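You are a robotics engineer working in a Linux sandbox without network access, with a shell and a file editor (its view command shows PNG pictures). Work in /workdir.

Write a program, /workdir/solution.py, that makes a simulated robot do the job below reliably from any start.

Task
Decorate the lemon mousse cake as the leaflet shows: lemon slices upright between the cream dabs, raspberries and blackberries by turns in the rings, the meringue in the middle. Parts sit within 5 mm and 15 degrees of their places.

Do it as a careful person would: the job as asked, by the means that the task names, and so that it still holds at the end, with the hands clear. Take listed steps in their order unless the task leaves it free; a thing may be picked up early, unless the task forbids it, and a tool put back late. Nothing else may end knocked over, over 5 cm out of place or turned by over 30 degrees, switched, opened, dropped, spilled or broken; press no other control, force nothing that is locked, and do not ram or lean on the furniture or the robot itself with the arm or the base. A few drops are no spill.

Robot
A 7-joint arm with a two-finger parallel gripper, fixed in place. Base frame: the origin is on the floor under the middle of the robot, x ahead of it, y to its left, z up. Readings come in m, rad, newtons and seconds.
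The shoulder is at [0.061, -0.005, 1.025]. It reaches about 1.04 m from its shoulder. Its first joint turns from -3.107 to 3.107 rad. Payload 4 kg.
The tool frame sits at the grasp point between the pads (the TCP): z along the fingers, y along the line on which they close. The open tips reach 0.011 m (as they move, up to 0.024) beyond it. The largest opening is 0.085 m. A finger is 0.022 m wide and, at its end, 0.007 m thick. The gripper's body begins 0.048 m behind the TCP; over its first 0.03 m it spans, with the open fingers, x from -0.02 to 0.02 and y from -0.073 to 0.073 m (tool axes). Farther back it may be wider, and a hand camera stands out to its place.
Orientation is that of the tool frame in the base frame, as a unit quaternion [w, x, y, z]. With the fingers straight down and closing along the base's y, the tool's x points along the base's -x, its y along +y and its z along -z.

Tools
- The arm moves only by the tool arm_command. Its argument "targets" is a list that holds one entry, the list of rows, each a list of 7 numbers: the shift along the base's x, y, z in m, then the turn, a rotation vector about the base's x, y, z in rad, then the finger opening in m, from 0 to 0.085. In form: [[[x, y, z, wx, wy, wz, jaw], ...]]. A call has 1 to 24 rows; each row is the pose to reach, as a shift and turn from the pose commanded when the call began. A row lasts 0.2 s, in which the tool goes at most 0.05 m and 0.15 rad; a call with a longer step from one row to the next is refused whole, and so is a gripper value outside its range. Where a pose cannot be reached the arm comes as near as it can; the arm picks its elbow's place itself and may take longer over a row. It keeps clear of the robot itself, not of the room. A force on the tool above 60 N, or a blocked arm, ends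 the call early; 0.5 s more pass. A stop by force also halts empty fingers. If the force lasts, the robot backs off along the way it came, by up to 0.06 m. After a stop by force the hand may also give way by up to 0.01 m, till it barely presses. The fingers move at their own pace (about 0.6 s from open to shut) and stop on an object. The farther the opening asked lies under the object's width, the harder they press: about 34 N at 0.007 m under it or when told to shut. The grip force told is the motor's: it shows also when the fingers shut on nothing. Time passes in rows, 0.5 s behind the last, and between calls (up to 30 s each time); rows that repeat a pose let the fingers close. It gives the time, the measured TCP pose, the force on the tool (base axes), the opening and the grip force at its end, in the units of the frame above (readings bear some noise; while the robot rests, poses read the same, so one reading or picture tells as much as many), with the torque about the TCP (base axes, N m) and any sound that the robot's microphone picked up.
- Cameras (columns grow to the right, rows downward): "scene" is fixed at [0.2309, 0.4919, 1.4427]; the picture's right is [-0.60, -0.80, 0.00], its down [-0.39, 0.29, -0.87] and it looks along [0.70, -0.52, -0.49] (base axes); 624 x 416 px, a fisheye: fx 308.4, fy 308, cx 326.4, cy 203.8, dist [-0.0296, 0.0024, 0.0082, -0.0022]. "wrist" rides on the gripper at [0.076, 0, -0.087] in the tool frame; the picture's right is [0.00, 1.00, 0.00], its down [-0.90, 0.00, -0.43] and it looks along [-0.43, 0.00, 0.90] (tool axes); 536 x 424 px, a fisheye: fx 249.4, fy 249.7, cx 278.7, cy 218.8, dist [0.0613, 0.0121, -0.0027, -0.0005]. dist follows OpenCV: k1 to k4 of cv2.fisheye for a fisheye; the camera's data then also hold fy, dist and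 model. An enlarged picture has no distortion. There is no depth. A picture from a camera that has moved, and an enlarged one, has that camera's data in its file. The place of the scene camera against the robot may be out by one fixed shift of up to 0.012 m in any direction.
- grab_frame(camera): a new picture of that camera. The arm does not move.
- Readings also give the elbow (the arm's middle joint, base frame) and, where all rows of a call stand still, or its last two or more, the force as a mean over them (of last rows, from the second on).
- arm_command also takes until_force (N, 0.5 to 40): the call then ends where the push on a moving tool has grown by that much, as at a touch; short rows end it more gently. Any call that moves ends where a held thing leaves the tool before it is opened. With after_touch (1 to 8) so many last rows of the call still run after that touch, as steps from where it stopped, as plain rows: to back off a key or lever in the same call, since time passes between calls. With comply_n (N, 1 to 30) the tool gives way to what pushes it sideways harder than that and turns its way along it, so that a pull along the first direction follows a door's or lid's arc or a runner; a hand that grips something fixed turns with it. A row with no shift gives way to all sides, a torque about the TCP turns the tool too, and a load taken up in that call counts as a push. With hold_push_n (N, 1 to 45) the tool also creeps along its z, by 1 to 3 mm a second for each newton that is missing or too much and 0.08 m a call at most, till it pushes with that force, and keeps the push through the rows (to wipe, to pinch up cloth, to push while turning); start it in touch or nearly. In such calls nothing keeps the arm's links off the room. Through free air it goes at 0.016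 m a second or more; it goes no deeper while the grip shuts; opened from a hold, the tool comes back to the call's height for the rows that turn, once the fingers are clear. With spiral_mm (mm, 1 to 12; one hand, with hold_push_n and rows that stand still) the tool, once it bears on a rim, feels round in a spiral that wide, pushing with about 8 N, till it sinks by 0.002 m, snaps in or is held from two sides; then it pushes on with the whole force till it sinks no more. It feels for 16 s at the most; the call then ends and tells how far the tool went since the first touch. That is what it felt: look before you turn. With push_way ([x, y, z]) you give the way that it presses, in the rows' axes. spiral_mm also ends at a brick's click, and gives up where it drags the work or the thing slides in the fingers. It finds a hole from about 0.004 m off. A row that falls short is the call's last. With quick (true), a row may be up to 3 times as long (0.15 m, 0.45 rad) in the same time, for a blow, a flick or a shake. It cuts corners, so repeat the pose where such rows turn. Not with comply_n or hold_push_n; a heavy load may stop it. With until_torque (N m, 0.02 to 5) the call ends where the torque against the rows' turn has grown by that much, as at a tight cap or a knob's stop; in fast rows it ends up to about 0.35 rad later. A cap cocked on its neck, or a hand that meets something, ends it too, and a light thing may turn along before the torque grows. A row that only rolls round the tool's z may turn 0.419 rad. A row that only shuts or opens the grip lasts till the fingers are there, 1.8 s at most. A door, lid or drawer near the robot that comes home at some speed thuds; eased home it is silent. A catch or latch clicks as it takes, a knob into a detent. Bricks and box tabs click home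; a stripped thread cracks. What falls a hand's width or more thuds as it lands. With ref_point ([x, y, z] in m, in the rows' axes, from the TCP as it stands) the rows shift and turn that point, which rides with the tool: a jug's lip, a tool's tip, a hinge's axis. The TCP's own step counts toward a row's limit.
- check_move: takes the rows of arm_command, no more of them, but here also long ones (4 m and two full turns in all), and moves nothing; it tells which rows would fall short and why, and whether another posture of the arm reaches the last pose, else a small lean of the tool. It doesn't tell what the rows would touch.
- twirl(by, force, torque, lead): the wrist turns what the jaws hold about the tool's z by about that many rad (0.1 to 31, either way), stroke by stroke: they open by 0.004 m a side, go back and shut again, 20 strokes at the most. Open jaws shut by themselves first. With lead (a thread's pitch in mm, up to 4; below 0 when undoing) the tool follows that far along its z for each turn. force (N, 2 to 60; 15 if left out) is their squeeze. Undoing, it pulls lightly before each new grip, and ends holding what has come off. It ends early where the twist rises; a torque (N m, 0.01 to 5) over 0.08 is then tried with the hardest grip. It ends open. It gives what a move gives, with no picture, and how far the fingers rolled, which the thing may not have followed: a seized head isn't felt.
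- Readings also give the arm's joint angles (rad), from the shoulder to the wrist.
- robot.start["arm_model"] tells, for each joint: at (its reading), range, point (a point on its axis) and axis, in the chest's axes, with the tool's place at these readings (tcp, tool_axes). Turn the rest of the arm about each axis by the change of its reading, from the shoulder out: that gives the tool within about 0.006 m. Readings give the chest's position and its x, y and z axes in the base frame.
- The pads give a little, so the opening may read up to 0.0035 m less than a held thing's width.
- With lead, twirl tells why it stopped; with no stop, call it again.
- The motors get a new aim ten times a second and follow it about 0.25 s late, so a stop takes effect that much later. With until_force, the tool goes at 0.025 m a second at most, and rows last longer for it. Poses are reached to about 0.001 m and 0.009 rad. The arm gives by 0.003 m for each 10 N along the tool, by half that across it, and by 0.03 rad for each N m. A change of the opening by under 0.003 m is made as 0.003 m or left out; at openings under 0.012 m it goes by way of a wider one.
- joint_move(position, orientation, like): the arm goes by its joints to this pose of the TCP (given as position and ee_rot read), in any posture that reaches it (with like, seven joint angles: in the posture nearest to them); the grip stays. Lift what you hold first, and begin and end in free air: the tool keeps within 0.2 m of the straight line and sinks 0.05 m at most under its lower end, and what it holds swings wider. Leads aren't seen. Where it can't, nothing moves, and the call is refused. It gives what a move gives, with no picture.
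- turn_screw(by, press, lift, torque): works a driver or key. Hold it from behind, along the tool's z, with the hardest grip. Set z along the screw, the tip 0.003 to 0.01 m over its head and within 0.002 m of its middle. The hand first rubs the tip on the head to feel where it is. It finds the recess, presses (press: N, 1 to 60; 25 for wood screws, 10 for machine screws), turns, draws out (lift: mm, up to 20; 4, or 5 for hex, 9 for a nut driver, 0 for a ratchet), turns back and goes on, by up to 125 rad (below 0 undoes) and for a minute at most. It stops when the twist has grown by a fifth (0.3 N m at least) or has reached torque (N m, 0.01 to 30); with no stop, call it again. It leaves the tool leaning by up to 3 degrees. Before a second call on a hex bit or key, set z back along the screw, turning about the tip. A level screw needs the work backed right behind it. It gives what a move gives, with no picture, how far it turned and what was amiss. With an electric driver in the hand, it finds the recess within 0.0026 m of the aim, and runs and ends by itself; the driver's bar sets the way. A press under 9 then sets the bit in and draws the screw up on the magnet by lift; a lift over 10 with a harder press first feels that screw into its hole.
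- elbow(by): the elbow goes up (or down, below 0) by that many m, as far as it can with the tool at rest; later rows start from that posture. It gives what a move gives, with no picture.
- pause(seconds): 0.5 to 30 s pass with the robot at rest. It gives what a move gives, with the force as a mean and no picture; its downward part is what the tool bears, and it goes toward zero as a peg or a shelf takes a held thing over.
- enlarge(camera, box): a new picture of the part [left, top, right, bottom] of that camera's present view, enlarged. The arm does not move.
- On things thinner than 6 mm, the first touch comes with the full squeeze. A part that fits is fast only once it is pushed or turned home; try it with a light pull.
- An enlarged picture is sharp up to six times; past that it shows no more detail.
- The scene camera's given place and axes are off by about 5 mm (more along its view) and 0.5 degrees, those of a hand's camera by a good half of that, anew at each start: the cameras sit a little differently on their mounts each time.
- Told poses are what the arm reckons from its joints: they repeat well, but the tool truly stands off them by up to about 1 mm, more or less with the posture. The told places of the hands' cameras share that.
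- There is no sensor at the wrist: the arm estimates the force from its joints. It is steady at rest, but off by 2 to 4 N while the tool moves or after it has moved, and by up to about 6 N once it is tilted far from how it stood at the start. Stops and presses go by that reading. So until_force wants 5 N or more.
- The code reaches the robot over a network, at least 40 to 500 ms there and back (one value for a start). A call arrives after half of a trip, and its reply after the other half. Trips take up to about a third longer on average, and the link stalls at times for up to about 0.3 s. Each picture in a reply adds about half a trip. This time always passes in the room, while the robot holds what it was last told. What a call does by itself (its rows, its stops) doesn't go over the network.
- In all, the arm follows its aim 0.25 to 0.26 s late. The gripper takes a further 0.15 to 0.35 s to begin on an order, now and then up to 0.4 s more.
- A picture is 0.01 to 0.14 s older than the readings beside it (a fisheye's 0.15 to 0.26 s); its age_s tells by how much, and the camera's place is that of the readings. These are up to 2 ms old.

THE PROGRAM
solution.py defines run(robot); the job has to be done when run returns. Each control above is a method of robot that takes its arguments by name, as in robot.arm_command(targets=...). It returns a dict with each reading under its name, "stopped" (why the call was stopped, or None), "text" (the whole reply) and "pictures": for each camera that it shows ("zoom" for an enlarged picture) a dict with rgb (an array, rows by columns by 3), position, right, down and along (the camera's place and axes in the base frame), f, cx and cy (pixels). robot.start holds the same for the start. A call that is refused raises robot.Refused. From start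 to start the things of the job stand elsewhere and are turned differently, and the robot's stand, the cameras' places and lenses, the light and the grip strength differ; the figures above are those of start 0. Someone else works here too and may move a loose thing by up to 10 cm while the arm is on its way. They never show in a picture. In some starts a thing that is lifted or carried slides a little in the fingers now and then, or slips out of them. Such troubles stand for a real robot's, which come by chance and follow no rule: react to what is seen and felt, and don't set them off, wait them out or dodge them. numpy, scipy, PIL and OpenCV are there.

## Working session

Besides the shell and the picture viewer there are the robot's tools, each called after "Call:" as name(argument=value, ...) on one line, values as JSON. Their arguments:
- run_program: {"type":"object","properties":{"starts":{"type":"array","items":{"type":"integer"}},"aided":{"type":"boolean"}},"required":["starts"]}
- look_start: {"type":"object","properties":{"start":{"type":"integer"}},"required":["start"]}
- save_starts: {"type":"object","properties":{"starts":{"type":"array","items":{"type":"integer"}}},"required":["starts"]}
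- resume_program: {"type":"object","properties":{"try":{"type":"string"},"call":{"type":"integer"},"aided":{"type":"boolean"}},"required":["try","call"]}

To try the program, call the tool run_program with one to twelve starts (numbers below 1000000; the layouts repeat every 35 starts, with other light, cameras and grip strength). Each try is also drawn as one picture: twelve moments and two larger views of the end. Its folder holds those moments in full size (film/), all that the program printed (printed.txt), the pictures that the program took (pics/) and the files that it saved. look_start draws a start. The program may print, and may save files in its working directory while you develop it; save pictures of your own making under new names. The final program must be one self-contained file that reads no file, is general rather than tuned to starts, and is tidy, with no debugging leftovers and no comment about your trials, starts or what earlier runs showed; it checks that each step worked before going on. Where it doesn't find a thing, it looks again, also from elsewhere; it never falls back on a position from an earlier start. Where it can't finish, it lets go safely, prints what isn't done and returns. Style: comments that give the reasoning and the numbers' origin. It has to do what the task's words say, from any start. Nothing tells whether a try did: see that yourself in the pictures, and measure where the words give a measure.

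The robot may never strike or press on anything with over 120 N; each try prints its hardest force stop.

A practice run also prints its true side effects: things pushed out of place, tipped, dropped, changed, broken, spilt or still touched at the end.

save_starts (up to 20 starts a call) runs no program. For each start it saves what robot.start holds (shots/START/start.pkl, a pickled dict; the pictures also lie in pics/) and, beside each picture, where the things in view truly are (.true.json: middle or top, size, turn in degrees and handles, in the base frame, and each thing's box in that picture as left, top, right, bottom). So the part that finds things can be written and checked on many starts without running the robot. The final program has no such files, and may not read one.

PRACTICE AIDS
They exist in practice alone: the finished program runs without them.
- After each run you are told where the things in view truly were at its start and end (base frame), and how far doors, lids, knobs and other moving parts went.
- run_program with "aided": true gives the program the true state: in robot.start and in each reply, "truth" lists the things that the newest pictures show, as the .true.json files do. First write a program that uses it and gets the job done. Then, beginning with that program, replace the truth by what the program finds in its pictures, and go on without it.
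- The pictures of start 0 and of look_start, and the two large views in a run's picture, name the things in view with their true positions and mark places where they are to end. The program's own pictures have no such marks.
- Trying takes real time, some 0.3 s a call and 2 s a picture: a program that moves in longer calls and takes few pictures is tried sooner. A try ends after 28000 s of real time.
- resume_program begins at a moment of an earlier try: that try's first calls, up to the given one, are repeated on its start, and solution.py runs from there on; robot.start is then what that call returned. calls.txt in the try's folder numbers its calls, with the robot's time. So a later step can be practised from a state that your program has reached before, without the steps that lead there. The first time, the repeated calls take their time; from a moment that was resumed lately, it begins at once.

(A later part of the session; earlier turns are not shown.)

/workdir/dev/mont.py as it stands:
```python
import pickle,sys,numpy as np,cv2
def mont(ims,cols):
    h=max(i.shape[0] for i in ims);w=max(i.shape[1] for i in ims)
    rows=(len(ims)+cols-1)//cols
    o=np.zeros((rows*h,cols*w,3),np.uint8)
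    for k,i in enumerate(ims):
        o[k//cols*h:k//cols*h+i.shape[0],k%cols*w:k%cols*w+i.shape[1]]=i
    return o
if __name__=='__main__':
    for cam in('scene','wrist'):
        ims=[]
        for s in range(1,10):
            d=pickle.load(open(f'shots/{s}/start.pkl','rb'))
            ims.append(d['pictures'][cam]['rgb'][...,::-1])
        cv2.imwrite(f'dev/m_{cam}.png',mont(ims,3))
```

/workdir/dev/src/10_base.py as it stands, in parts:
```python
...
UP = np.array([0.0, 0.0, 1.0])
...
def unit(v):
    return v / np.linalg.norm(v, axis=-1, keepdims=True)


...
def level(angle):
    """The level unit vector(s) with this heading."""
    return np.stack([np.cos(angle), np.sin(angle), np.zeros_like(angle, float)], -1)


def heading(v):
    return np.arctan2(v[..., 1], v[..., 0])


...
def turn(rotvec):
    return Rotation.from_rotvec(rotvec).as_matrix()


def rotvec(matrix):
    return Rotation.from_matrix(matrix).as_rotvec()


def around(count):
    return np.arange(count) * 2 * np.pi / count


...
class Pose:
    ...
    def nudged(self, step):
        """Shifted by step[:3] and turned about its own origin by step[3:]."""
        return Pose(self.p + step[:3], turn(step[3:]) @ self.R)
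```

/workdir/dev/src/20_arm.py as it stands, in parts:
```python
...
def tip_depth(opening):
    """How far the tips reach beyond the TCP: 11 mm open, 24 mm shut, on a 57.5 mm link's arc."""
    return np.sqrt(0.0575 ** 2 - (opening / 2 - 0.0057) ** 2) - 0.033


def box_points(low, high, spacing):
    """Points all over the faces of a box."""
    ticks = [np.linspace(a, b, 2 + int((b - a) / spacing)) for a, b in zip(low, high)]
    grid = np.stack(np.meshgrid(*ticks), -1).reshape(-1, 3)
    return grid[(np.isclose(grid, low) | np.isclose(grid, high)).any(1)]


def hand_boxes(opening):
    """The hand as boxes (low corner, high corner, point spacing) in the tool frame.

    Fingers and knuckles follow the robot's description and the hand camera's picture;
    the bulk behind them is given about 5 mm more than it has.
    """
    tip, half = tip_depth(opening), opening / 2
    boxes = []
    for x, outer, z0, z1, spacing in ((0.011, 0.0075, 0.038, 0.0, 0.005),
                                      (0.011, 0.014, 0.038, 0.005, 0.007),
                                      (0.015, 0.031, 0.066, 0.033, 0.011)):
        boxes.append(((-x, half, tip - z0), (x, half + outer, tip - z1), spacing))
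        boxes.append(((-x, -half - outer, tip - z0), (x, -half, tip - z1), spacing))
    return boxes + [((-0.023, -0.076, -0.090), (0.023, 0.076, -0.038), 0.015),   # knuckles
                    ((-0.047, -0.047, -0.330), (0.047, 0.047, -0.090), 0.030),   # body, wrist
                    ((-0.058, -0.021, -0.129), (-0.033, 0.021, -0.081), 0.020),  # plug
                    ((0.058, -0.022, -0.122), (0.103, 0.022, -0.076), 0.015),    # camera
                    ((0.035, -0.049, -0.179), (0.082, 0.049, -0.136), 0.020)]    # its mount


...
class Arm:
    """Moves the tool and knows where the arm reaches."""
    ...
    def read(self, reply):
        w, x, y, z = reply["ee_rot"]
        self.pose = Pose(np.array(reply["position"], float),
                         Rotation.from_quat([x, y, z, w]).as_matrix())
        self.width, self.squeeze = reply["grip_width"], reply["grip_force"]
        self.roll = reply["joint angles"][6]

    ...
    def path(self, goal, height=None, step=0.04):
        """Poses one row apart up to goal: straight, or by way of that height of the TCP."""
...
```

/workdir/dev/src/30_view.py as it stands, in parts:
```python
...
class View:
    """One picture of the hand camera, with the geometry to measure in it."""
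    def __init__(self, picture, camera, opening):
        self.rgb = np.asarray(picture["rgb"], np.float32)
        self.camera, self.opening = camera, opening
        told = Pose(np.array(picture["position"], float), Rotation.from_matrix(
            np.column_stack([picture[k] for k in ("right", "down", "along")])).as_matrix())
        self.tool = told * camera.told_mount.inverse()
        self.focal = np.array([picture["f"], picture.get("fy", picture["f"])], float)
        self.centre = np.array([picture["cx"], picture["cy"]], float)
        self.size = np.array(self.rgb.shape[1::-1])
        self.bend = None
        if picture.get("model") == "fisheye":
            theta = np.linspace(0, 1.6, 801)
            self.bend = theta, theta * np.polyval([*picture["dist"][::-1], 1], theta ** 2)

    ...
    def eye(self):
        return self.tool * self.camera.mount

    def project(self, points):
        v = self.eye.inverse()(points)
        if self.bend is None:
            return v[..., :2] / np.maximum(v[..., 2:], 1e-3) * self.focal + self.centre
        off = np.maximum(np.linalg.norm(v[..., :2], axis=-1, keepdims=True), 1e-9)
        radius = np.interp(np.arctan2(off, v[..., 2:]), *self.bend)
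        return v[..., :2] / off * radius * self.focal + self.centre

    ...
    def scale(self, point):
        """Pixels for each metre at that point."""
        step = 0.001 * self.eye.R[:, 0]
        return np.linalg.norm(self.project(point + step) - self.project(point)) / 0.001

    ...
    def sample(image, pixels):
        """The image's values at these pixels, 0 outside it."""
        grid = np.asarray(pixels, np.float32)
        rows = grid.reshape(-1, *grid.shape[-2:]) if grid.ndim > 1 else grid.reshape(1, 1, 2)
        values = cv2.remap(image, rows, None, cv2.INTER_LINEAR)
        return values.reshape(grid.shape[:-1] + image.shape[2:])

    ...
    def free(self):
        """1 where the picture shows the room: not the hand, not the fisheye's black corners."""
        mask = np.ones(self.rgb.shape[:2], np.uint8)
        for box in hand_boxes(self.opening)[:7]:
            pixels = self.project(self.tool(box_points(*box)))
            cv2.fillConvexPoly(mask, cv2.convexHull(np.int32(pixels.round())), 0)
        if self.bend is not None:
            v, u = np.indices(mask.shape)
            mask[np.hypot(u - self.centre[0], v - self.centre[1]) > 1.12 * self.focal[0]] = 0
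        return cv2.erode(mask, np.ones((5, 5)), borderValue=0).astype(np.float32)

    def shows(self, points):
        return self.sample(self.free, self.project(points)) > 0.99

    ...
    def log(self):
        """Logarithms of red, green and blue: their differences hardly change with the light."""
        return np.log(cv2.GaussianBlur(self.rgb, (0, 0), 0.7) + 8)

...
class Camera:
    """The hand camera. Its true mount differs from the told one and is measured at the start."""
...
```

```bash
cd /workdir; cat runs/012_start25/out.txt; cat > dev/lib.py <<'E'
import glob, pickle, os, sys
import numpy as np, cv2
_src=''.join(open(f).read() for f in sorted(glob.glob('/workdir/dev/src/*.py')))
open('/workdir/dev/_core.py','w').write(_src)
sys.path.insert(0,'/workdir/dev')
from _core import *
import _core
from mont import mont
np.set_printoptions(precision=4,suppress=True,linewidth=170)
class Fake:
    Refused=Exception
def load(run,tag=None):
    L=pickle.load(open(f'/workdir/runs/{run}/log.pkl','rb'))
    r=Fake(); r.start=L[0]['reply']; arm=Arm(r); cam=Camera(r,arm); V=[]
    for e in L[1:]:
        rep=e['reply']
        if 'grip_width' in rep: arm.read(rep)
        for k,p in (rep.get('pictures') or {}).items():
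            if tag and not e['tag'].startswith(tag): continue
            f=f"/workdir/runs/{run}/pics/{e['n']:03d}_{k}.png"
            p=dict(p); p['rgb']=cv2.imread(f)[...,::-1]
            v=View(p,cam,arm.width); v.tag=e['tag']; v.truth=rep.get('truth'); v.n=e['n']; v.run=run; v.armpose=arm.pose; V.append(v)
    return cam,V
def bgr(v): return np.ascontiguousarray(v.rgb[...,::-1]).astype(np.uint8)
def show(ims,cols,f=1.0,out='/workdir/dev/a.png'):
    m=mont(ims,cols); cv2.imwrite(out,cv2.resize(m,None,fx=f,fy=f,interpolation=cv2.INTER_AREA))
def dots(im,px,c=(0,0,255),r=1):
    for p in np.reshape(px,(-1,2)):
        if np.all(np.abs(p)<5000): cv2.circle(im,tuple(np.int32(np.round(p*16))),r*16,c,-1,cv2.LINE_AA,4)
    return im
def thing(v,name): return [t for t in v.truth if name in t['name']]
E
python - <<'E'
import sys; sys.path.insert(0,'/workdir/dev')
from lib import *
cam,V=load('012_start17')
print([(v.n,v.tag[:20]) for v in V])
ims=[]
for v in V[:12]:
    im=bgr(v); c,_=cv2.findContours(v.free.astype(np.uint8),cv2.RETR_LIST,cv2.CHAIN_APPROX_NONE); cv2.drawContours(im,c,-1,(0,255,0),1); ims.append(im)
show(ims,4,0.8)
print({t['name']:t['size'] for v in V for t in v.truth})
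E
```

```text
[1 5] miss [0.2416 0.1967] model [ 1.5183  0.0357  1.1227 -0.1195] [0.993, 0.204, 0.316, 1.524, -0.056, 1.127, -0.026]
[4 8] miss [0.5412 0.5856] model [ 1.6732  0.0019  0.9486 -0.0047] [0.819, 0.119, 0.396, 1.681, -0.084, 0.948, 0.084]
[6 11] miss [0.8334 0.3092] model [ 1.8067e+00  1.6000e-03  6.8940e-01 -4.5000e-03] [0.759, 0.36, 0.38, 1.812, -0.232, 0.707, 0.223]
[17 25] miss [0.7522 0.1016] model [1.3759 0.4832 1.2035 1.8453] [0.152, 0.658, -0.131, 1.358, -0.4, 1.189, 1.792]
[20 32] miss [0.5666 0.488 ] model [ 1.3644  0.4822  1.2081 -1.8422] [1.222, 0.796, 0.953, 1.382, -0.195, 1.141, -1.307]
[22 37] miss [1.0935 0.3024] model [ 1.6645  0.0022  0.7492 -0.0047] [0.799, 0.291, 0.428, 1.672, -0.22, 0.761, 0.197]
[24 40] miss [0.9811 0.7046] model [ 2.0257  0.6288  0.5742 -1.3208] [1.388, 0.374, 0.777, 2.049, 0.049, 0.466, -0.744]
[26 43] miss [1.0122 0.3595] model [ 2.0512e+00  1.0000e-03  7.0760e-01 -4.9000e-03] [1.072, 0.236, 0.339, 2.058, -0.126, 0.714, 0.145]
[28 45] miss [0.9536 0.2605] model [ 2.2162  0.058   0.6744 -0.2874] [1.274, 0.099, 0.276, 2.227, 0.0, 0.674, -0.199]
[30 48] miss [0.9933 0.4148] model [ 1.9343e+00  8.0000e-04  7.4490e-01 -4.3000e-03] [1.23, 0.314, 0.246, 1.941, -0.117, 0.752, 0.124]
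[32 50] miss [1.3485 0.5013] model [ 2.0547  0.058   0.7123 -0.2977] [1.459, 0.22, 0.204, 2.068, -0.019, 0.71, -0.197]
[34 56] miss [0.5492 0.556 ] model [ 1.2497  0.0017  0.6664 -0.0035] [0.154, 0.812, 0.461, 1.244, -0.52, 0.735, 0.34]
[36 59] miss [0.4031 0.5273] model [1.1488 0.0637 0.9115 0.2025] [-0.028, 0.82, 0.471, 1.143, -0.497, 0.977, 0.471]
[38 62] miss [0.5025 0.2955] model [ 1.6064e+00  1.4000e-03  6.8580e-01 -3.8000e-03] [0.351, 0.585, 0.478, 1.602, -0.417, 0.745, 0.346]
[40 65] miss [0.6406 0.3618] model [1.5549 0.0372 0.9002 0.217 ] [0.152, 0.572, 0.478, 1.557, -0.367, 0.948, 0.494]
[42 67] miss [0.9034 0.6314] model [ 1.5343e+00  1.3000e-03  7.1900e-01 -3.6000e-03] [0.267, 0.632, 0.504, 1.524, -0.445, 0.792, 0.347]
[44 70] miss [0.5665 0.4003] model [1.613  0.093  0.6906 0.2645] [0.047, 0.574, 0.45, 1.613, -0.473, 0.752, 0.576]
[46 73] miss [0.1819 0.2779] model [ 1.8677e+00  8.0000e-04  7.6870e-01 -4.0000e-03] [0.45, 0.386, 0.52, 1.868, -0.279, 0.805, 0.272]
[48 75] miss [0.6202 0.4985] model [1.9992 0.0516 0.728  0.2678] [0.241, 0.295, 0.525, 1.998, -0.29, 0.766, 0.524]
[50 79] miss [0.7163 0.4415] model [ 0.8378  0.0012  0.8813 -0.0027] [0.15, 1.005, 0.485, 0.826, -0.517, 0.941, 0.239]
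[52 82] miss [0.1608 0.4447] model [0.8736 0.0909 0.8694 0.2032] [-0.028, 0.981, 0.417, 0.862, -0.532, 0.932, 0.415]
[54 86] miss [0.4758 0.9198] model [ 1.6501e+00  6.0000e-04  8.5570e-01 -3.4000e-03] [0.325, 0.529, 0.539, 1.644, -0.356, 0.916, 0.321]
[56 88] miss [0.4736 0.1144] model [1.7544 0.0431 0.8163 0.2389] [0.127, 0.463, 0.527, 1.754, -0.361, 0.866, 0.534]
[58 91] miss [0.9002 0.298 ] model [ 1.3517e+00  1.0000e-03  8.0600e-01 -3.2000e-03] [0.262, 0.724, 0.489, 1.346, -0.447, 0.869, 0.316]
[60 94] miss [0.7127 0.2497] model [1.4175 0.0783 0.7807 0.2348] [0.073, 0.684, 0.468, 1.414, -0.49, 0.855, 0.538][ WARN:0@0.273] global loadsave.cpp:275 findDecoder imread_('/workdir/runs/012_start17/pics/002_wrist.png'): can't open/read file: check file path/integrity
Traceback (most recent call last):
  File "<stdin>", line 3, in <module>
  File "/workdir/dev/lib.py", line 21, in load
    p=dict(p); p['rgb']=cv2.imread(f)[...,::-1]
                        ~~~~~~~~~~~~~^^^^^^^^^^
TypeError: 'NoneType' object is not subscriptable
```

View /workdir/dev/a.png

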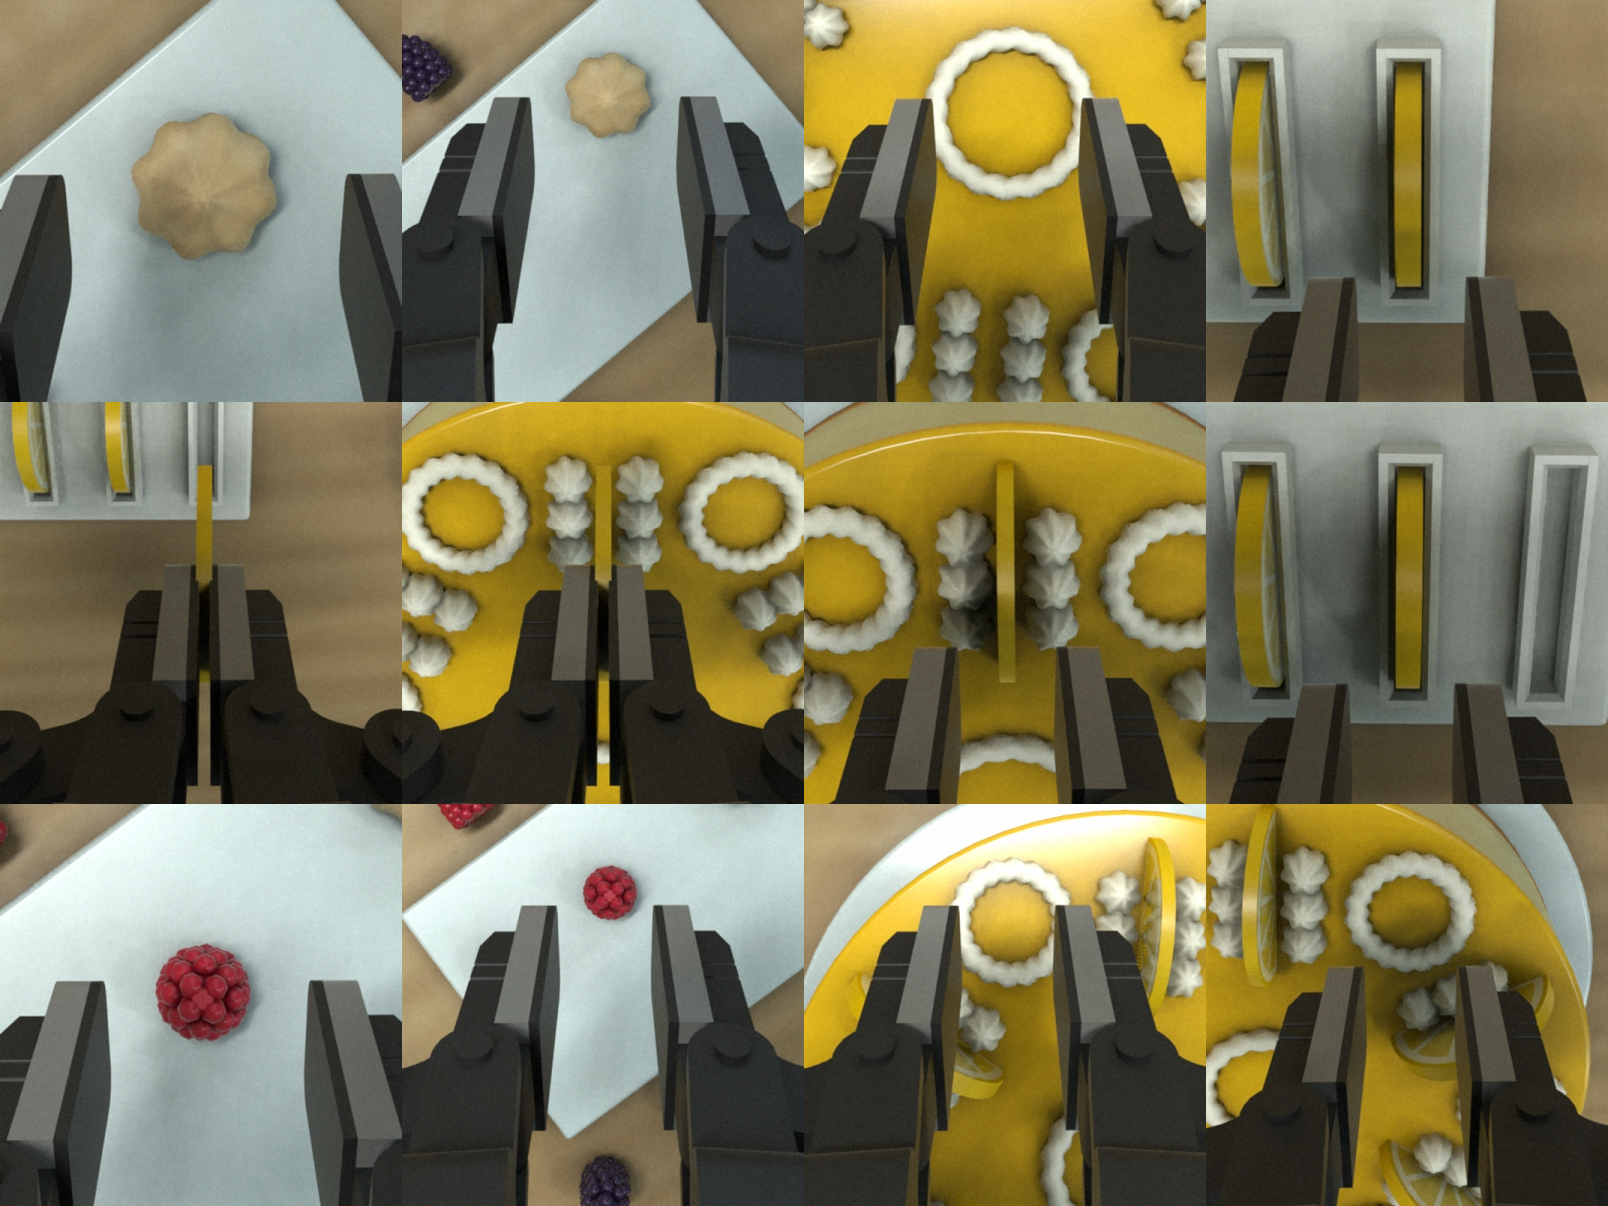

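```bash
cd /workdir; ls runs/012_start17/pics | grep png | head -8; head -5 runs/012_start17/calls.txt | cut -c1-150; python - <<'E'
import re
s=open('/workdir/dev/lib.py').read()
s=s.replace("""    for e in L[1:]:
""","""    files=iter(sorted((f for f in glob.glob(f'/workdir/runs/{run}/pics/*.png') if not os.path.basename(f).startswith('000')),key=lambda f:int(os.path.basename(f).split('_')[0])))
    for e in L[1:]:
""").replace("""            if tag and not e['tag'].startswith(tag): continue
            f=f"/workdir/runs/{run}/pics/{e['n']:03d}_{k}.png"
""","""            f=next(files,None)
            if f is None or tag and not e['tag'].startswith(tag): continue
""").replace("v.run=run;","v.run=run; v.file=f;")
open('/workdir/dev/lib.py','w').write(s)
E
python - <<'E'
import sys; sys.path.insert(0,'/workdir/dev')
from lib import *
cam,V=load('012_start17')
print([(v.n,v.file[-14:],v.tag[:9]) for v in V[:14]],len(V))
ims=[]
for v in V[:12]:
    im=bgr(v); c,_=cv2.findContours(v.free.astype(np.uint8),cv2.RETR_LIST,cv2.CHAIN_APPROX_NONE); cv2.drawContours(im,c,-1,(0,255,0),1); ims.append(im)
show(ims,4,0.8)
print({t['name']:t['size'] for v in V for t in v.truth})
E
```

```text
000_scene.png
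000_wrist.png
003_wrist.png
004_zoom.png
006_wrist.png
008_zoom.png
009_wrist.png
010_zoom.png
1 5.2 s arm_command
2 5.2 s grab_frame
3 5.4 s enlarge
4 6.8 s arm_command
5 6.8 s grab_frame
[(2, '/003_wrist.png', 'survey'), (3, 's/004_zoom.png', 'tips'), (5, '/006_wrist.png', 'survey2'), (7, 's/008_zoom.png', 'cake'), (8, '/009_wrist.png', 'cakeframe'), (9, 's/010_zoom.png', 'tips'), (11, 's/013_zoom.png', 'tips'), (13, 's/015_zoom.png', 'tips'), (15, 's/017_zoom.png', 'tips'), (18, 's/021_zoom.png', 'cake'), (21, 's/025_zoom.png', 'cake'), (23, 's/027_zoom.png', 'cake'), (25, 's/030_zoom.png', 'cake'), (27, 's/032_zoom.png', 'part lemo')] 31Traceback (most recent call last):
  File "<stdin>", line 9, in <module>
KeyError: 'size'
```

View /workdir/dev/a.png

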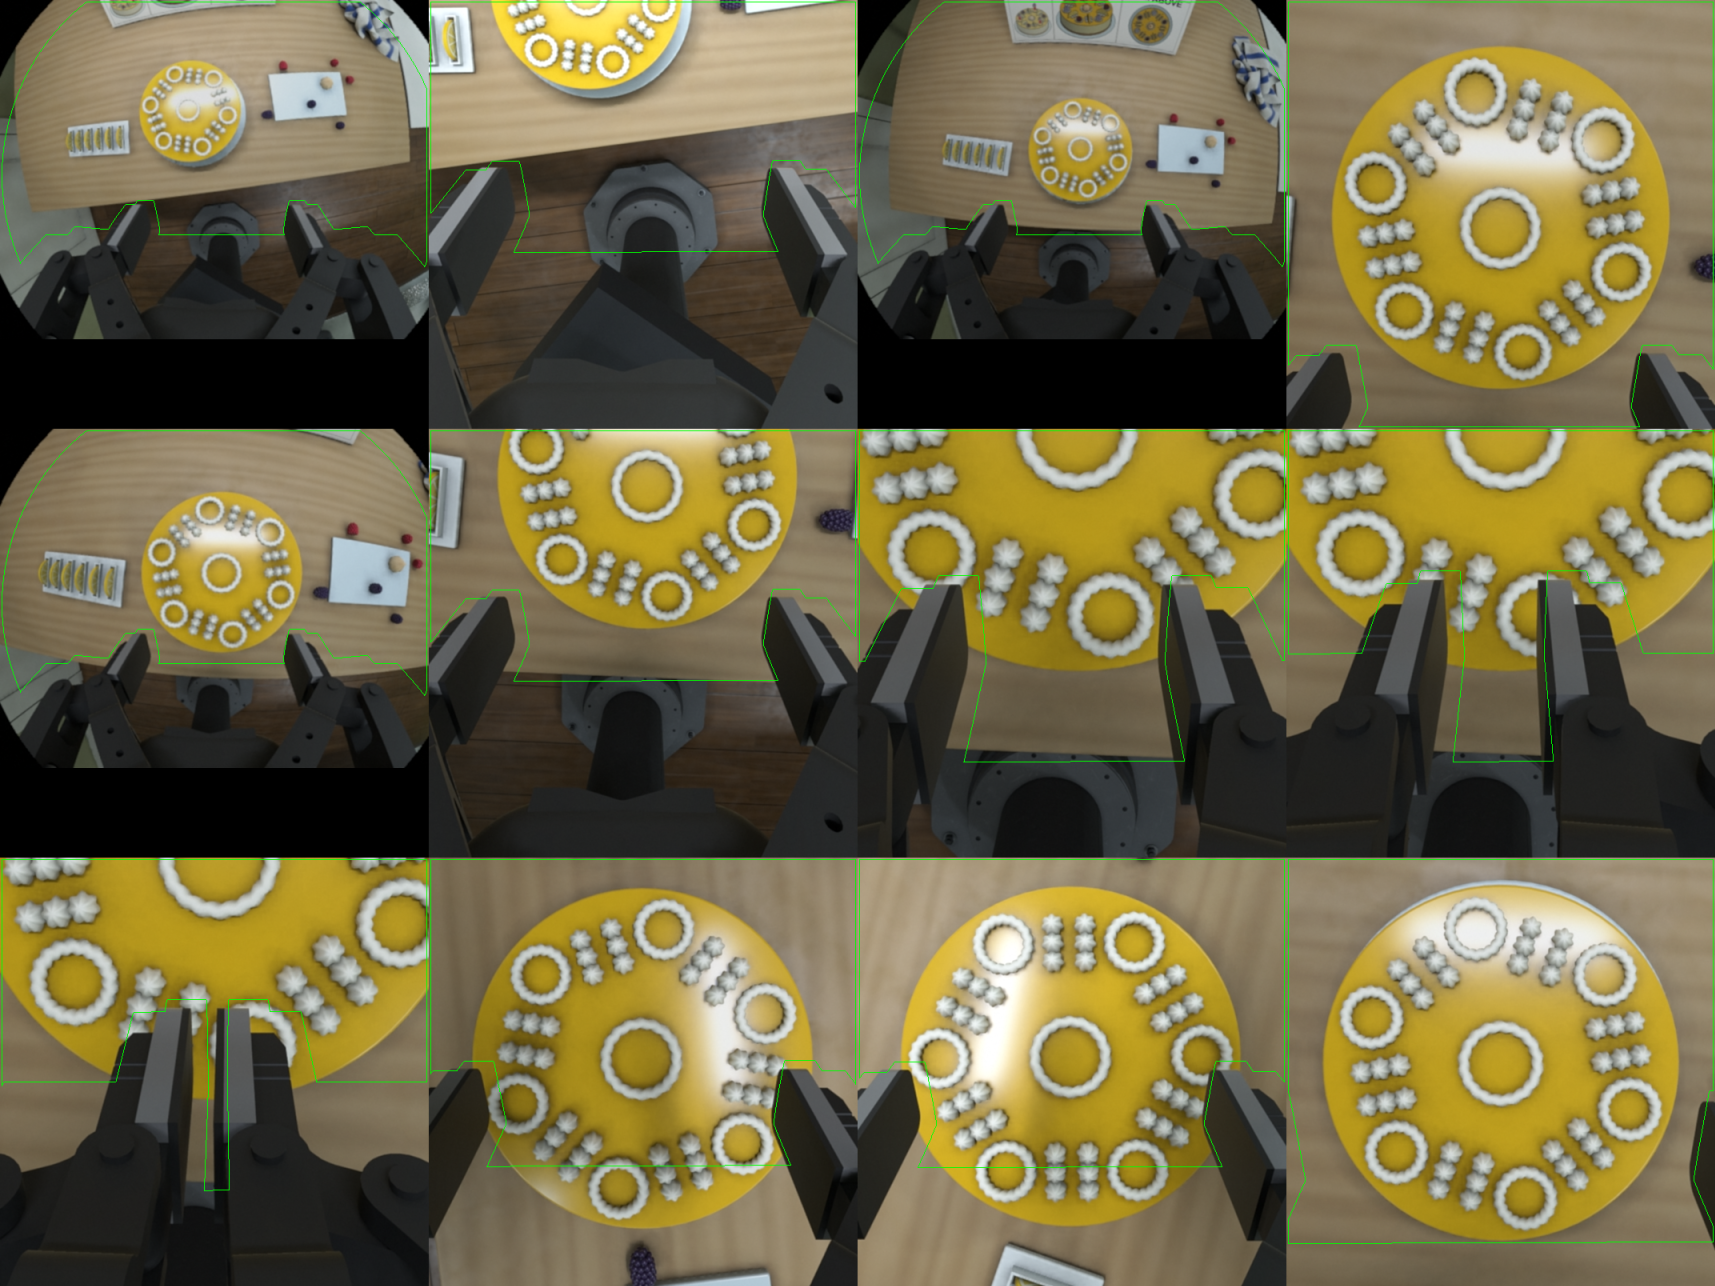

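```bash
cd /workdir; python - <<'E'
import sys; sys.path.insert(0,'/workdir/dev')
from lib import *
cam,V=load('012_start17')
print({t['name']:t.get('size') for v in V for t in v.truth})
E
```

```text
{'lemon mousse cake': [0.233, 0.233, 0.088], 'lemon slice': [0.05, 0.005, 0.025], 'raspberry': [0.02, 0.02, 0.021], 'blackberry': [0.02, 0.02, 0.025], 'toasted meringue': [0.031, 0.031, 0.032], 'china berry board': [0.19, 0.11, 0.008], 'fruit slice rack': [0.19, 0.08, 0.016], 'cake leaflet': [0.42, 0.193, 0.265], 'striped tea towel': None}
```

```bash
cd /workdir/dev; cat > src/40_edges.py <<'E'
# ------------------------------------------------------------------ fitting outlines

def hull_outline(view, points, spacing):
    """Points along the outline of a convex body in this view, and their outward normals."""
    order = cv2.convexHull(np.float32(view.project(points)), returnPoints=False)[:, 0]
    corners = points[np.r_[order, order[0]]]
    pixels = view.project(corners)
    run = np.r_[0, np.cumsum(np.linalg.norm(np.diff(pixels, axis=0), axis=1))]
    step = spacing * view.scale(points.mean(0))
    at = np.arange(step / 2, run[-1], step)
    side = np.searchsorted(run, at) - 1
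    along = corners[side + 1] - corners[side]
    outline = corners[side] + along * ((at - run[side]) / np.diff(run)[side])[:, None]
    normals = unit(np.cross(along, outline - view.eye.p))
    outward = np.sign(np.sum(normals * (outline - points.mean(0)), 1))
    return outline, normals * outward[:, None]


def tube_outline(view, middle, radius, thickness, count, side):
    """The outer (side 1) or inner (side -1) outline of a level ring of round section."""
    spokes = level(around(count))
    line = middle + radius * spokes
    normals = side * unit(np.cross(line - view.eye.p, np.cross(UP, spokes)))
    return line + thickness * normals, normals


def find_edges(view, image, points, normals, reach):
    """Along each normal: how far off the image falls most steeply, and by how much.

    In an image of several channels a change of any sign counts.
    """
    pixel = 1 / view.scale(points.mean(0))
    reach = max(reach, 2 * pixel)
    step = max(pixel / 2, reach / 16)
    blur = max(1.2 * pixel, reach / 8) / step
    count = int(reach / step + 2 * blur)
    offsets = np.arange(-count, count + 1) * step
    pixels = view.project(points[:, None] + offsets[:, None] * normals[:, None])
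    slope = ndimage.gaussian_filter1d(view.sample(image, pixels), blur, 1, 1, mode="nearest")
    slope = -slope if image.ndim == 2 else np.linalg.norm(slope, axis=2)
    # Of two like edges the nearer one wins.
    best = np.argmax((slope * (1 - 0.4 * (offsets / offsets[-1]) ** 2))[:, 1:-1], 1) + 1
    before, peak, after = (slope[np.arange(len(best)), best + k] for k in (-1, 0, 1))
    shift = np.clip((before - after) / np.minimum(2 * (before - 2 * peak + after), -1e-9), -1, 1)
    return offsets[best] + step * shift, peak * blur * np.sqrt(2 * np.pi)


def lever_rows(points, normals, origin):
    """How far each point goes along its normal for a shift and a turn about origin."""
    return np.hstack([normals, np.cross(points - origin, normals)])


def robust_step(rows, offsets, weights, noise, freedom):
    """Least squares that lose interest in offsets far beyond noise.

    freedom is how far each unknown is expected to be off; 0 holds it fixed.
    """
    scaled, step = rows * freedom, np.zeros(rows.shape[1])
    for width in (8, 4, 2, 1, 1, 1):
        w = weights / (1 + ((offsets - scaled @ step) / (width * noise)) ** 2) ** 2 / noise ** 2
        step = np.linalg.solve(scaled.T * w @ scaled + np.eye(len(step)), scaled.T * w @ offsets)
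    return step * freedom


E
python - <<'E'
s=open('/workdir/dev/src/20_arm.py').read()
s=s.replace("""                                      (0.015, 0.031, 0.066, 0.033, 0.011)):
""","""                                      (0.015, 0.031, 0.066, 0.033, 0.011)):
""")
s=s.replace("""    return boxes + [((-0.023, -0.076, -0.090), (0.023, 0.076, -0.038), 0.015),   # knuckles
""","""    return boxes + [((-0.023, half - 0.004, -0.090), (0.023, 0.076, -0.038), 0.015),  # knuckles
                    ((-0.023, -0.076, -0.090), (0.023, 0.004 - half, -0.038), 0.015),
                    ((-0.033, -0.040, -0.100), (0.033, 0.040, -0.070), 0.020),   # palm
""")
open('/workdir/dev/src/20_arm.py','w').write(s)
s=open('/workdir/dev/src/30_view.py').read()
s=s.replace("hand_boxes(self.opening)[:7]","hand_boxes(self.opening)[:9]")
open('/workdir/dev/src/30_view.py','w').write(s)
E
cat > t_cake.py <<'E'
from lib import *
runs=['012_start0','012_start17','012_start23','012_start25']
# geometry: 0 ringR,1 ring r,2 tube,3 z,4 centre r,5 centre tube,6 centre z,7 rim r,8 rim tube(fixed),9 rim z
g=np.array([.077,.0143,.003,.0027,.0205,.003,.0027,.096,.003,-.003])
def outline(v,pose,g):
    P=[];N=[];S=[]
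    for k in range(7):
        mid=pose(g[0]*level(np.pi/6+k*np.pi/3)+g[3]*UP) if k<6 else pose(g[6]*UP)
        for side in(1,-1):
            p,n=tube_outline(v,mid,*(g[1:3] if k<6 else g[4:6]),40,side);P.append(p);N.append(n);S.append(-np.ones(40))
    p,n=tube_outline(v,pose(g[9]*UP),g[7],g[8],120,1);P.append(p);N.append(n);S.append(np.ones(120))
    return np.vstack(P),np.vstack(N)*np.concatenate(S)[:,None]
D=[]
for r in runs:
    cam,V=load(r); t=thing(V[2],'mousse')[0]; D.append([cam,[v for v in V if v.tag=='cake'],Pose(np.array(t['centre'][:2]+[0.818]),turn(UP*np.radians(t['yaw']))),t,V])
for it,reach in enumerate((.005,.004,.003,.002,.002,.002,.002)):
    A=[];b=[];w=[]
    for i,(cam,V,pose,t,_) in enumerate(D):
        for v in V:
            P,N=outline(v,pose,g); off,st=find_edges(v,v.yellow,P,N,reach)
            J=np.zeros((len(P),10+12*len(D)))
            for k in range(10):
                g2=g.copy();g2[k]+=1e-4; J[:,k]=np.sum((outline(v,pose,g2)[0]-P)*N,1)/1e-4
            J[:,10+12*i:16+12*i]=lever_rows(P,N,pose.p)
            L=-lever_rows(P,N,v.eye.p); J[:,16+12*i:22+12*i]=np.hstack([L[:,:3]@v.tool.R,L[:,3:]@v.tool.R])
            A.append(J);b.append(off);w.append(v.shows(P)*(st>0.2))
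    A=np.vstack(A);b=np.concatenate(b);w=np.concatenate(w)*1.
    fr=np.r_[np.full(10,.002),np.tile([.01,.01,.01,0,0,.05,.003,.003,.003,.005,.005,.005],len(D))]; fr[3]=0; fr[8]=.001
    s=robust_step(A,b,w,.0004,fr); g=g+s[:10]
    for i,d in enumerate(D):
        d[2]=d[2].nudged(s[10+12*i:16+12*i]); d[0].mount=d[0].mount.nudged(s[16+12*i:22+12*i])
    print(it,np.median(np.abs((b-A@s)[w>0]))*1e3,w.mean(),g*1e3)
for cam,V,pose,t,_ in D:
    print(pose.p,t['centre'],round(np.degrees(heading(pose.R[:,0])),2),t['yaw'],(cam.mount.p-cam.told_mount.p)*1e3,np.degrees(rotvec(cam.mount.R@cam.told_mount.R.T)))
    for v in V+[u for u in _ if u.tag in('cakeframe','survey','survey2')]:
        ps=pose
        for reach in(.003,.002,.002):
            P,N=outline(v,ps,g); off,st=find_edges(v,v.yellow,P,N,reach); ps=ps.nudged(robust_step(lever_rows(P,N,ps.p),off,v.shows(P)*(st>.2),.0004,np.array([.01,.01,.01,0,0,.05])))
        print('    ',v.tag,np.round((ps.p-pose.p)*1e3,2),end='')
    print()
pickle.dump({r:(d[0].mount,d[2]) for r,d in zip(runs,D)},open('mounts.pkl','wb'))
E
python t_cake.py
```

```text
0 0.17621663812781485 0.8778676470588235 [75.9041 14.2603  3.2965  2.7    20.363   3.2323  2.7892 97.6388  2.5119 -2.1725]
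1 0.15345126372462753 0.8721323529411765 [75.9038 14.3806  3.2812  2.7    20.4315  3.2273  2.6904 98.293   1.8098 -1.8761]
2 0.154940655694132 0.8722058823529412 [75.903  14.3807  3.2815  2.7    20.4318  3.2291  2.691  98.7327  1.3355 -1.6889]
3 0.1547693630802892 0.8716911764705882 [75.9026 14.3806  3.2815  2.7    20.4322  3.2298  2.6897 99.0182  1.027  -1.5683]
4 0.15483092277055702 0.8717647058823529 [75.902  14.3806  3.2815  2.7    20.4317  3.2294  2.6899 99.2095  0.8208 -1.4889]
5 0.15505175509927674 0.8718382352941176 [75.9021 14.3805  3.2814  2.7    20.4322  3.2298  2.6891 99.3379  0.683  -1.4365]
6 0.155344703930593 0.8717647058823529 [75.9019 14.3806  3.2816  2.7    20.4318  3.2293  2.6885 99.423   0.591  -1.4005]
[0.5056 0.3867 0.8194] [0.505, 0.387, 0.784] -45.83 -46.0 [ 0.9511 -3.0238 -0.9366] [-0.3129 -0.1322 -0.0983]
     cake [ 0.11 -0.12 -0.16]     cake [-0.02 -0.01 -0.53]     cake [0.   0.   0.24]     cake [-0.07 -0.04 -0.18]     cake [-0.07  0.1   0.28]     survey [ 0.59  1.09 -0.29]     survey2 [ 0.49  1.25 -0.24]     cakeframe [ 0.24  0.59 -0.06]
[0.4767 0.4431 0.8187] [0.476, 0.443, 0.784] 147.81 148.0 [-0.7428  3.6464  1.8512] [ 0.3533 -0.3318  0.1294]
     cake [ 0.09 -0.08 -0.31]     cake [-0.04 -0.05  0.24]     cake [-0.04 -0.03  0.1 ]     cake [0.05 0.08 0.08]     cake [-0.06  0.08  0.03]     survey [-0.16  1.12 -0.32]     survey2 [-0.11  1.31  0.25]     cakeframe [-0.18  0.4  -0.15]
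[0.4755 0.4145 0.819 ] [0.476, 0.414, 0.784] -36.46 -36.0 [ 0.905  -2.9788 -7.7371] [-0.1101  0.294  -0.0664]
     cake [ 0.08 -0.07  0.09]     cake [-0.03  0.04  0.09]     cake [ 0.01  0.02 -0.21]     cake [-0.05 -0.03 -0.05]     cake [-0.05  0.06  0.06]     survey [0.85 1.5  0.45]     survey2 [ 0.76  1.46 -0.16]     cakeframe [0.12 0.56 0.25]
[0.5434 0.2514 0.8174] [0.544, 0.251, 0.784] -48.16 -48.0 [-3.0008  1.3506  3.5319] [-0.0332 -0.0397  0.1711]
     cake [0.   0.   0.07]     cake [-0.04 -0.02  0.12]     cake [-0.01  0.02  0.08]     cake [0.08 0.   0.04]     cake [ 0.03  0.   -0.16]     survey [ 0.08  0.75 -0.21]     survey2 [ 0.66  1.12 -0.27]     cakeframe [ 0.16  0.45 -0.09]
```

```bash
cd /workdir/dev; sed -i 's|self.centre = np.array(\[picture\["cx"\], picture\["cy"\]\], float)|self.centre = np.array([picture["cx"], picture["cy"]]) - 0.5  # told from the corner|' src/30_view.py; python t_cake.py | tail -9; cat > t_tip.py <<'E'
from lib import *
M=pickle.load(open('mounts.pkl','rb')); ims=[]
for r in M:
    cam,V=load(r,'tips'); cam.mount=M[r][0]
    for v in V[1:4]:
        im=cv2.resize(bgr(v),None,fx=2,fy=2,interpolation=cv2.INTER_CUBIC); im=np.uint8(255*(im/255)**.7)
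        for b in hand_boxes(v.opening)[:2]:
            P,N=hull_outline(v,v.tool(box_points(*b)),0.002); dots(im,v.project(P)*2+.5,r=1)
        y=int(v.project(v.tool(np.array([.011,0,tip_depth(v.opening)])))[1]*2)
        ims.append(im[y-30:y+260])
        print(r,v.opening,np.round((v.tool.p-v.armpose.p)*1e3,2))
show(ims[:3]+ims[6:9],2,.9)
E
python t_tip.py
```

```text
6 0.15442878206873414 0.8719117647058824 [75.9139 14.3829  3.2821  2.7    20.4363  3.2297  2.6777 99.6697  0.3437 -1.3084]
[0.5056 0.3867 0.8194] [0.505, 0.387, 0.784] -45.82 -46.0 [ 1.1891 -3.2746 -0.8164] [-0.3112 -0.1386 -0.1082]
     cake [ 0.11 -0.12 -0.15]     cake [-0.02 -0.01 -0.54]     cake [-0.    0.    0.24]     cake [-0.07 -0.04 -0.19]     cake [-0.07  0.1   0.27]     survey [ 0.47  0.32 -0.41]     survey2 [ 0.45  0.45 -0.33]     cakeframe [ 0.21  0.2  -0.07]
[0.4767 0.4431 0.8186] [0.476, 0.443, 0.784] 147.82 148.0 [-0.5098  3.4014  1.9716] [ 0.3559 -0.3372  0.1191]
     cake [ 0.08 -0.08 -0.29]     cake [-0.04 -0.05  0.24]     cake [-0.04 -0.03  0.1 ]     cake [0.05 0.08 0.07]     cake [-0.06  0.07  0.03]     survey [-0.33  0.35 -0.63]     survey2 [-0.09  0.53  0.13]     cakeframe [-0.16 -0.02 -0.17]
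[0.4755 0.4145 0.8189] [0.476, 0.414, 0.784] -36.45 -36.0 [ 1.147  -3.2364 -7.6012] [-0.1076  0.2871 -0.0779]
     cake [ 0.08 -0.07  0.1 ]     cake [-0.03  0.04  0.09]     cake [ 0.01  0.01 -0.2 ]     cake [-0.05 -0.03 -0.06]     cake [-0.05  0.06  0.05]     survey [0.71 0.74 0.21]     survey2 [ 0.76  0.66 -0.24]     cakeframe [0.12 0.16 0.24]
[0.5434 0.2514 0.8174] [0.544, 0.251, 0.784] -48.15 -48.0 [-2.773   1.1096  3.6556] [-0.0307 -0.0447  0.1623]
     cake [-0.    0.01  0.08]     cake [-0.04 -0.02  0.12]     cake [-0.01  0.02  0.08]     cake [0.08 0.   0.03]     cake [ 0.03 -0.   -0.17]     survey [-0.02 -0.02  0.03]     survey2 [ 0.42  0.38 -0.37]     cakeframe [ 0.05  0.09 -0.11]
012_start0 0.0852 [0.39 0.14 0.45]
012_start0 0.0424 [0.4  0.15 0.14]
012_start0 0.0196 [0.25 0.04 0.04]
012_start17 0.0851 [-0.12 -0.19 -0.09]
012_start17 0.0416 [-0.01 -0.07 -0.2 ]
012_start17 0.0195 [-0.01 -0.07 -0.2 ]
012_start23 0.0851 [-0.1  -0.53  0.47]
012_start23 0.0422 [ 0.14 -0.58  0.06]
012_start23 0.02 [ 0.13 -0.59  0.06]
012_start25 0.0853 [0.23 0.36 0.46]
012_start25 0.0415 [0.13 0.35 0.16]
012_start25 0.0197 [0.13 0.35 0.16]
```

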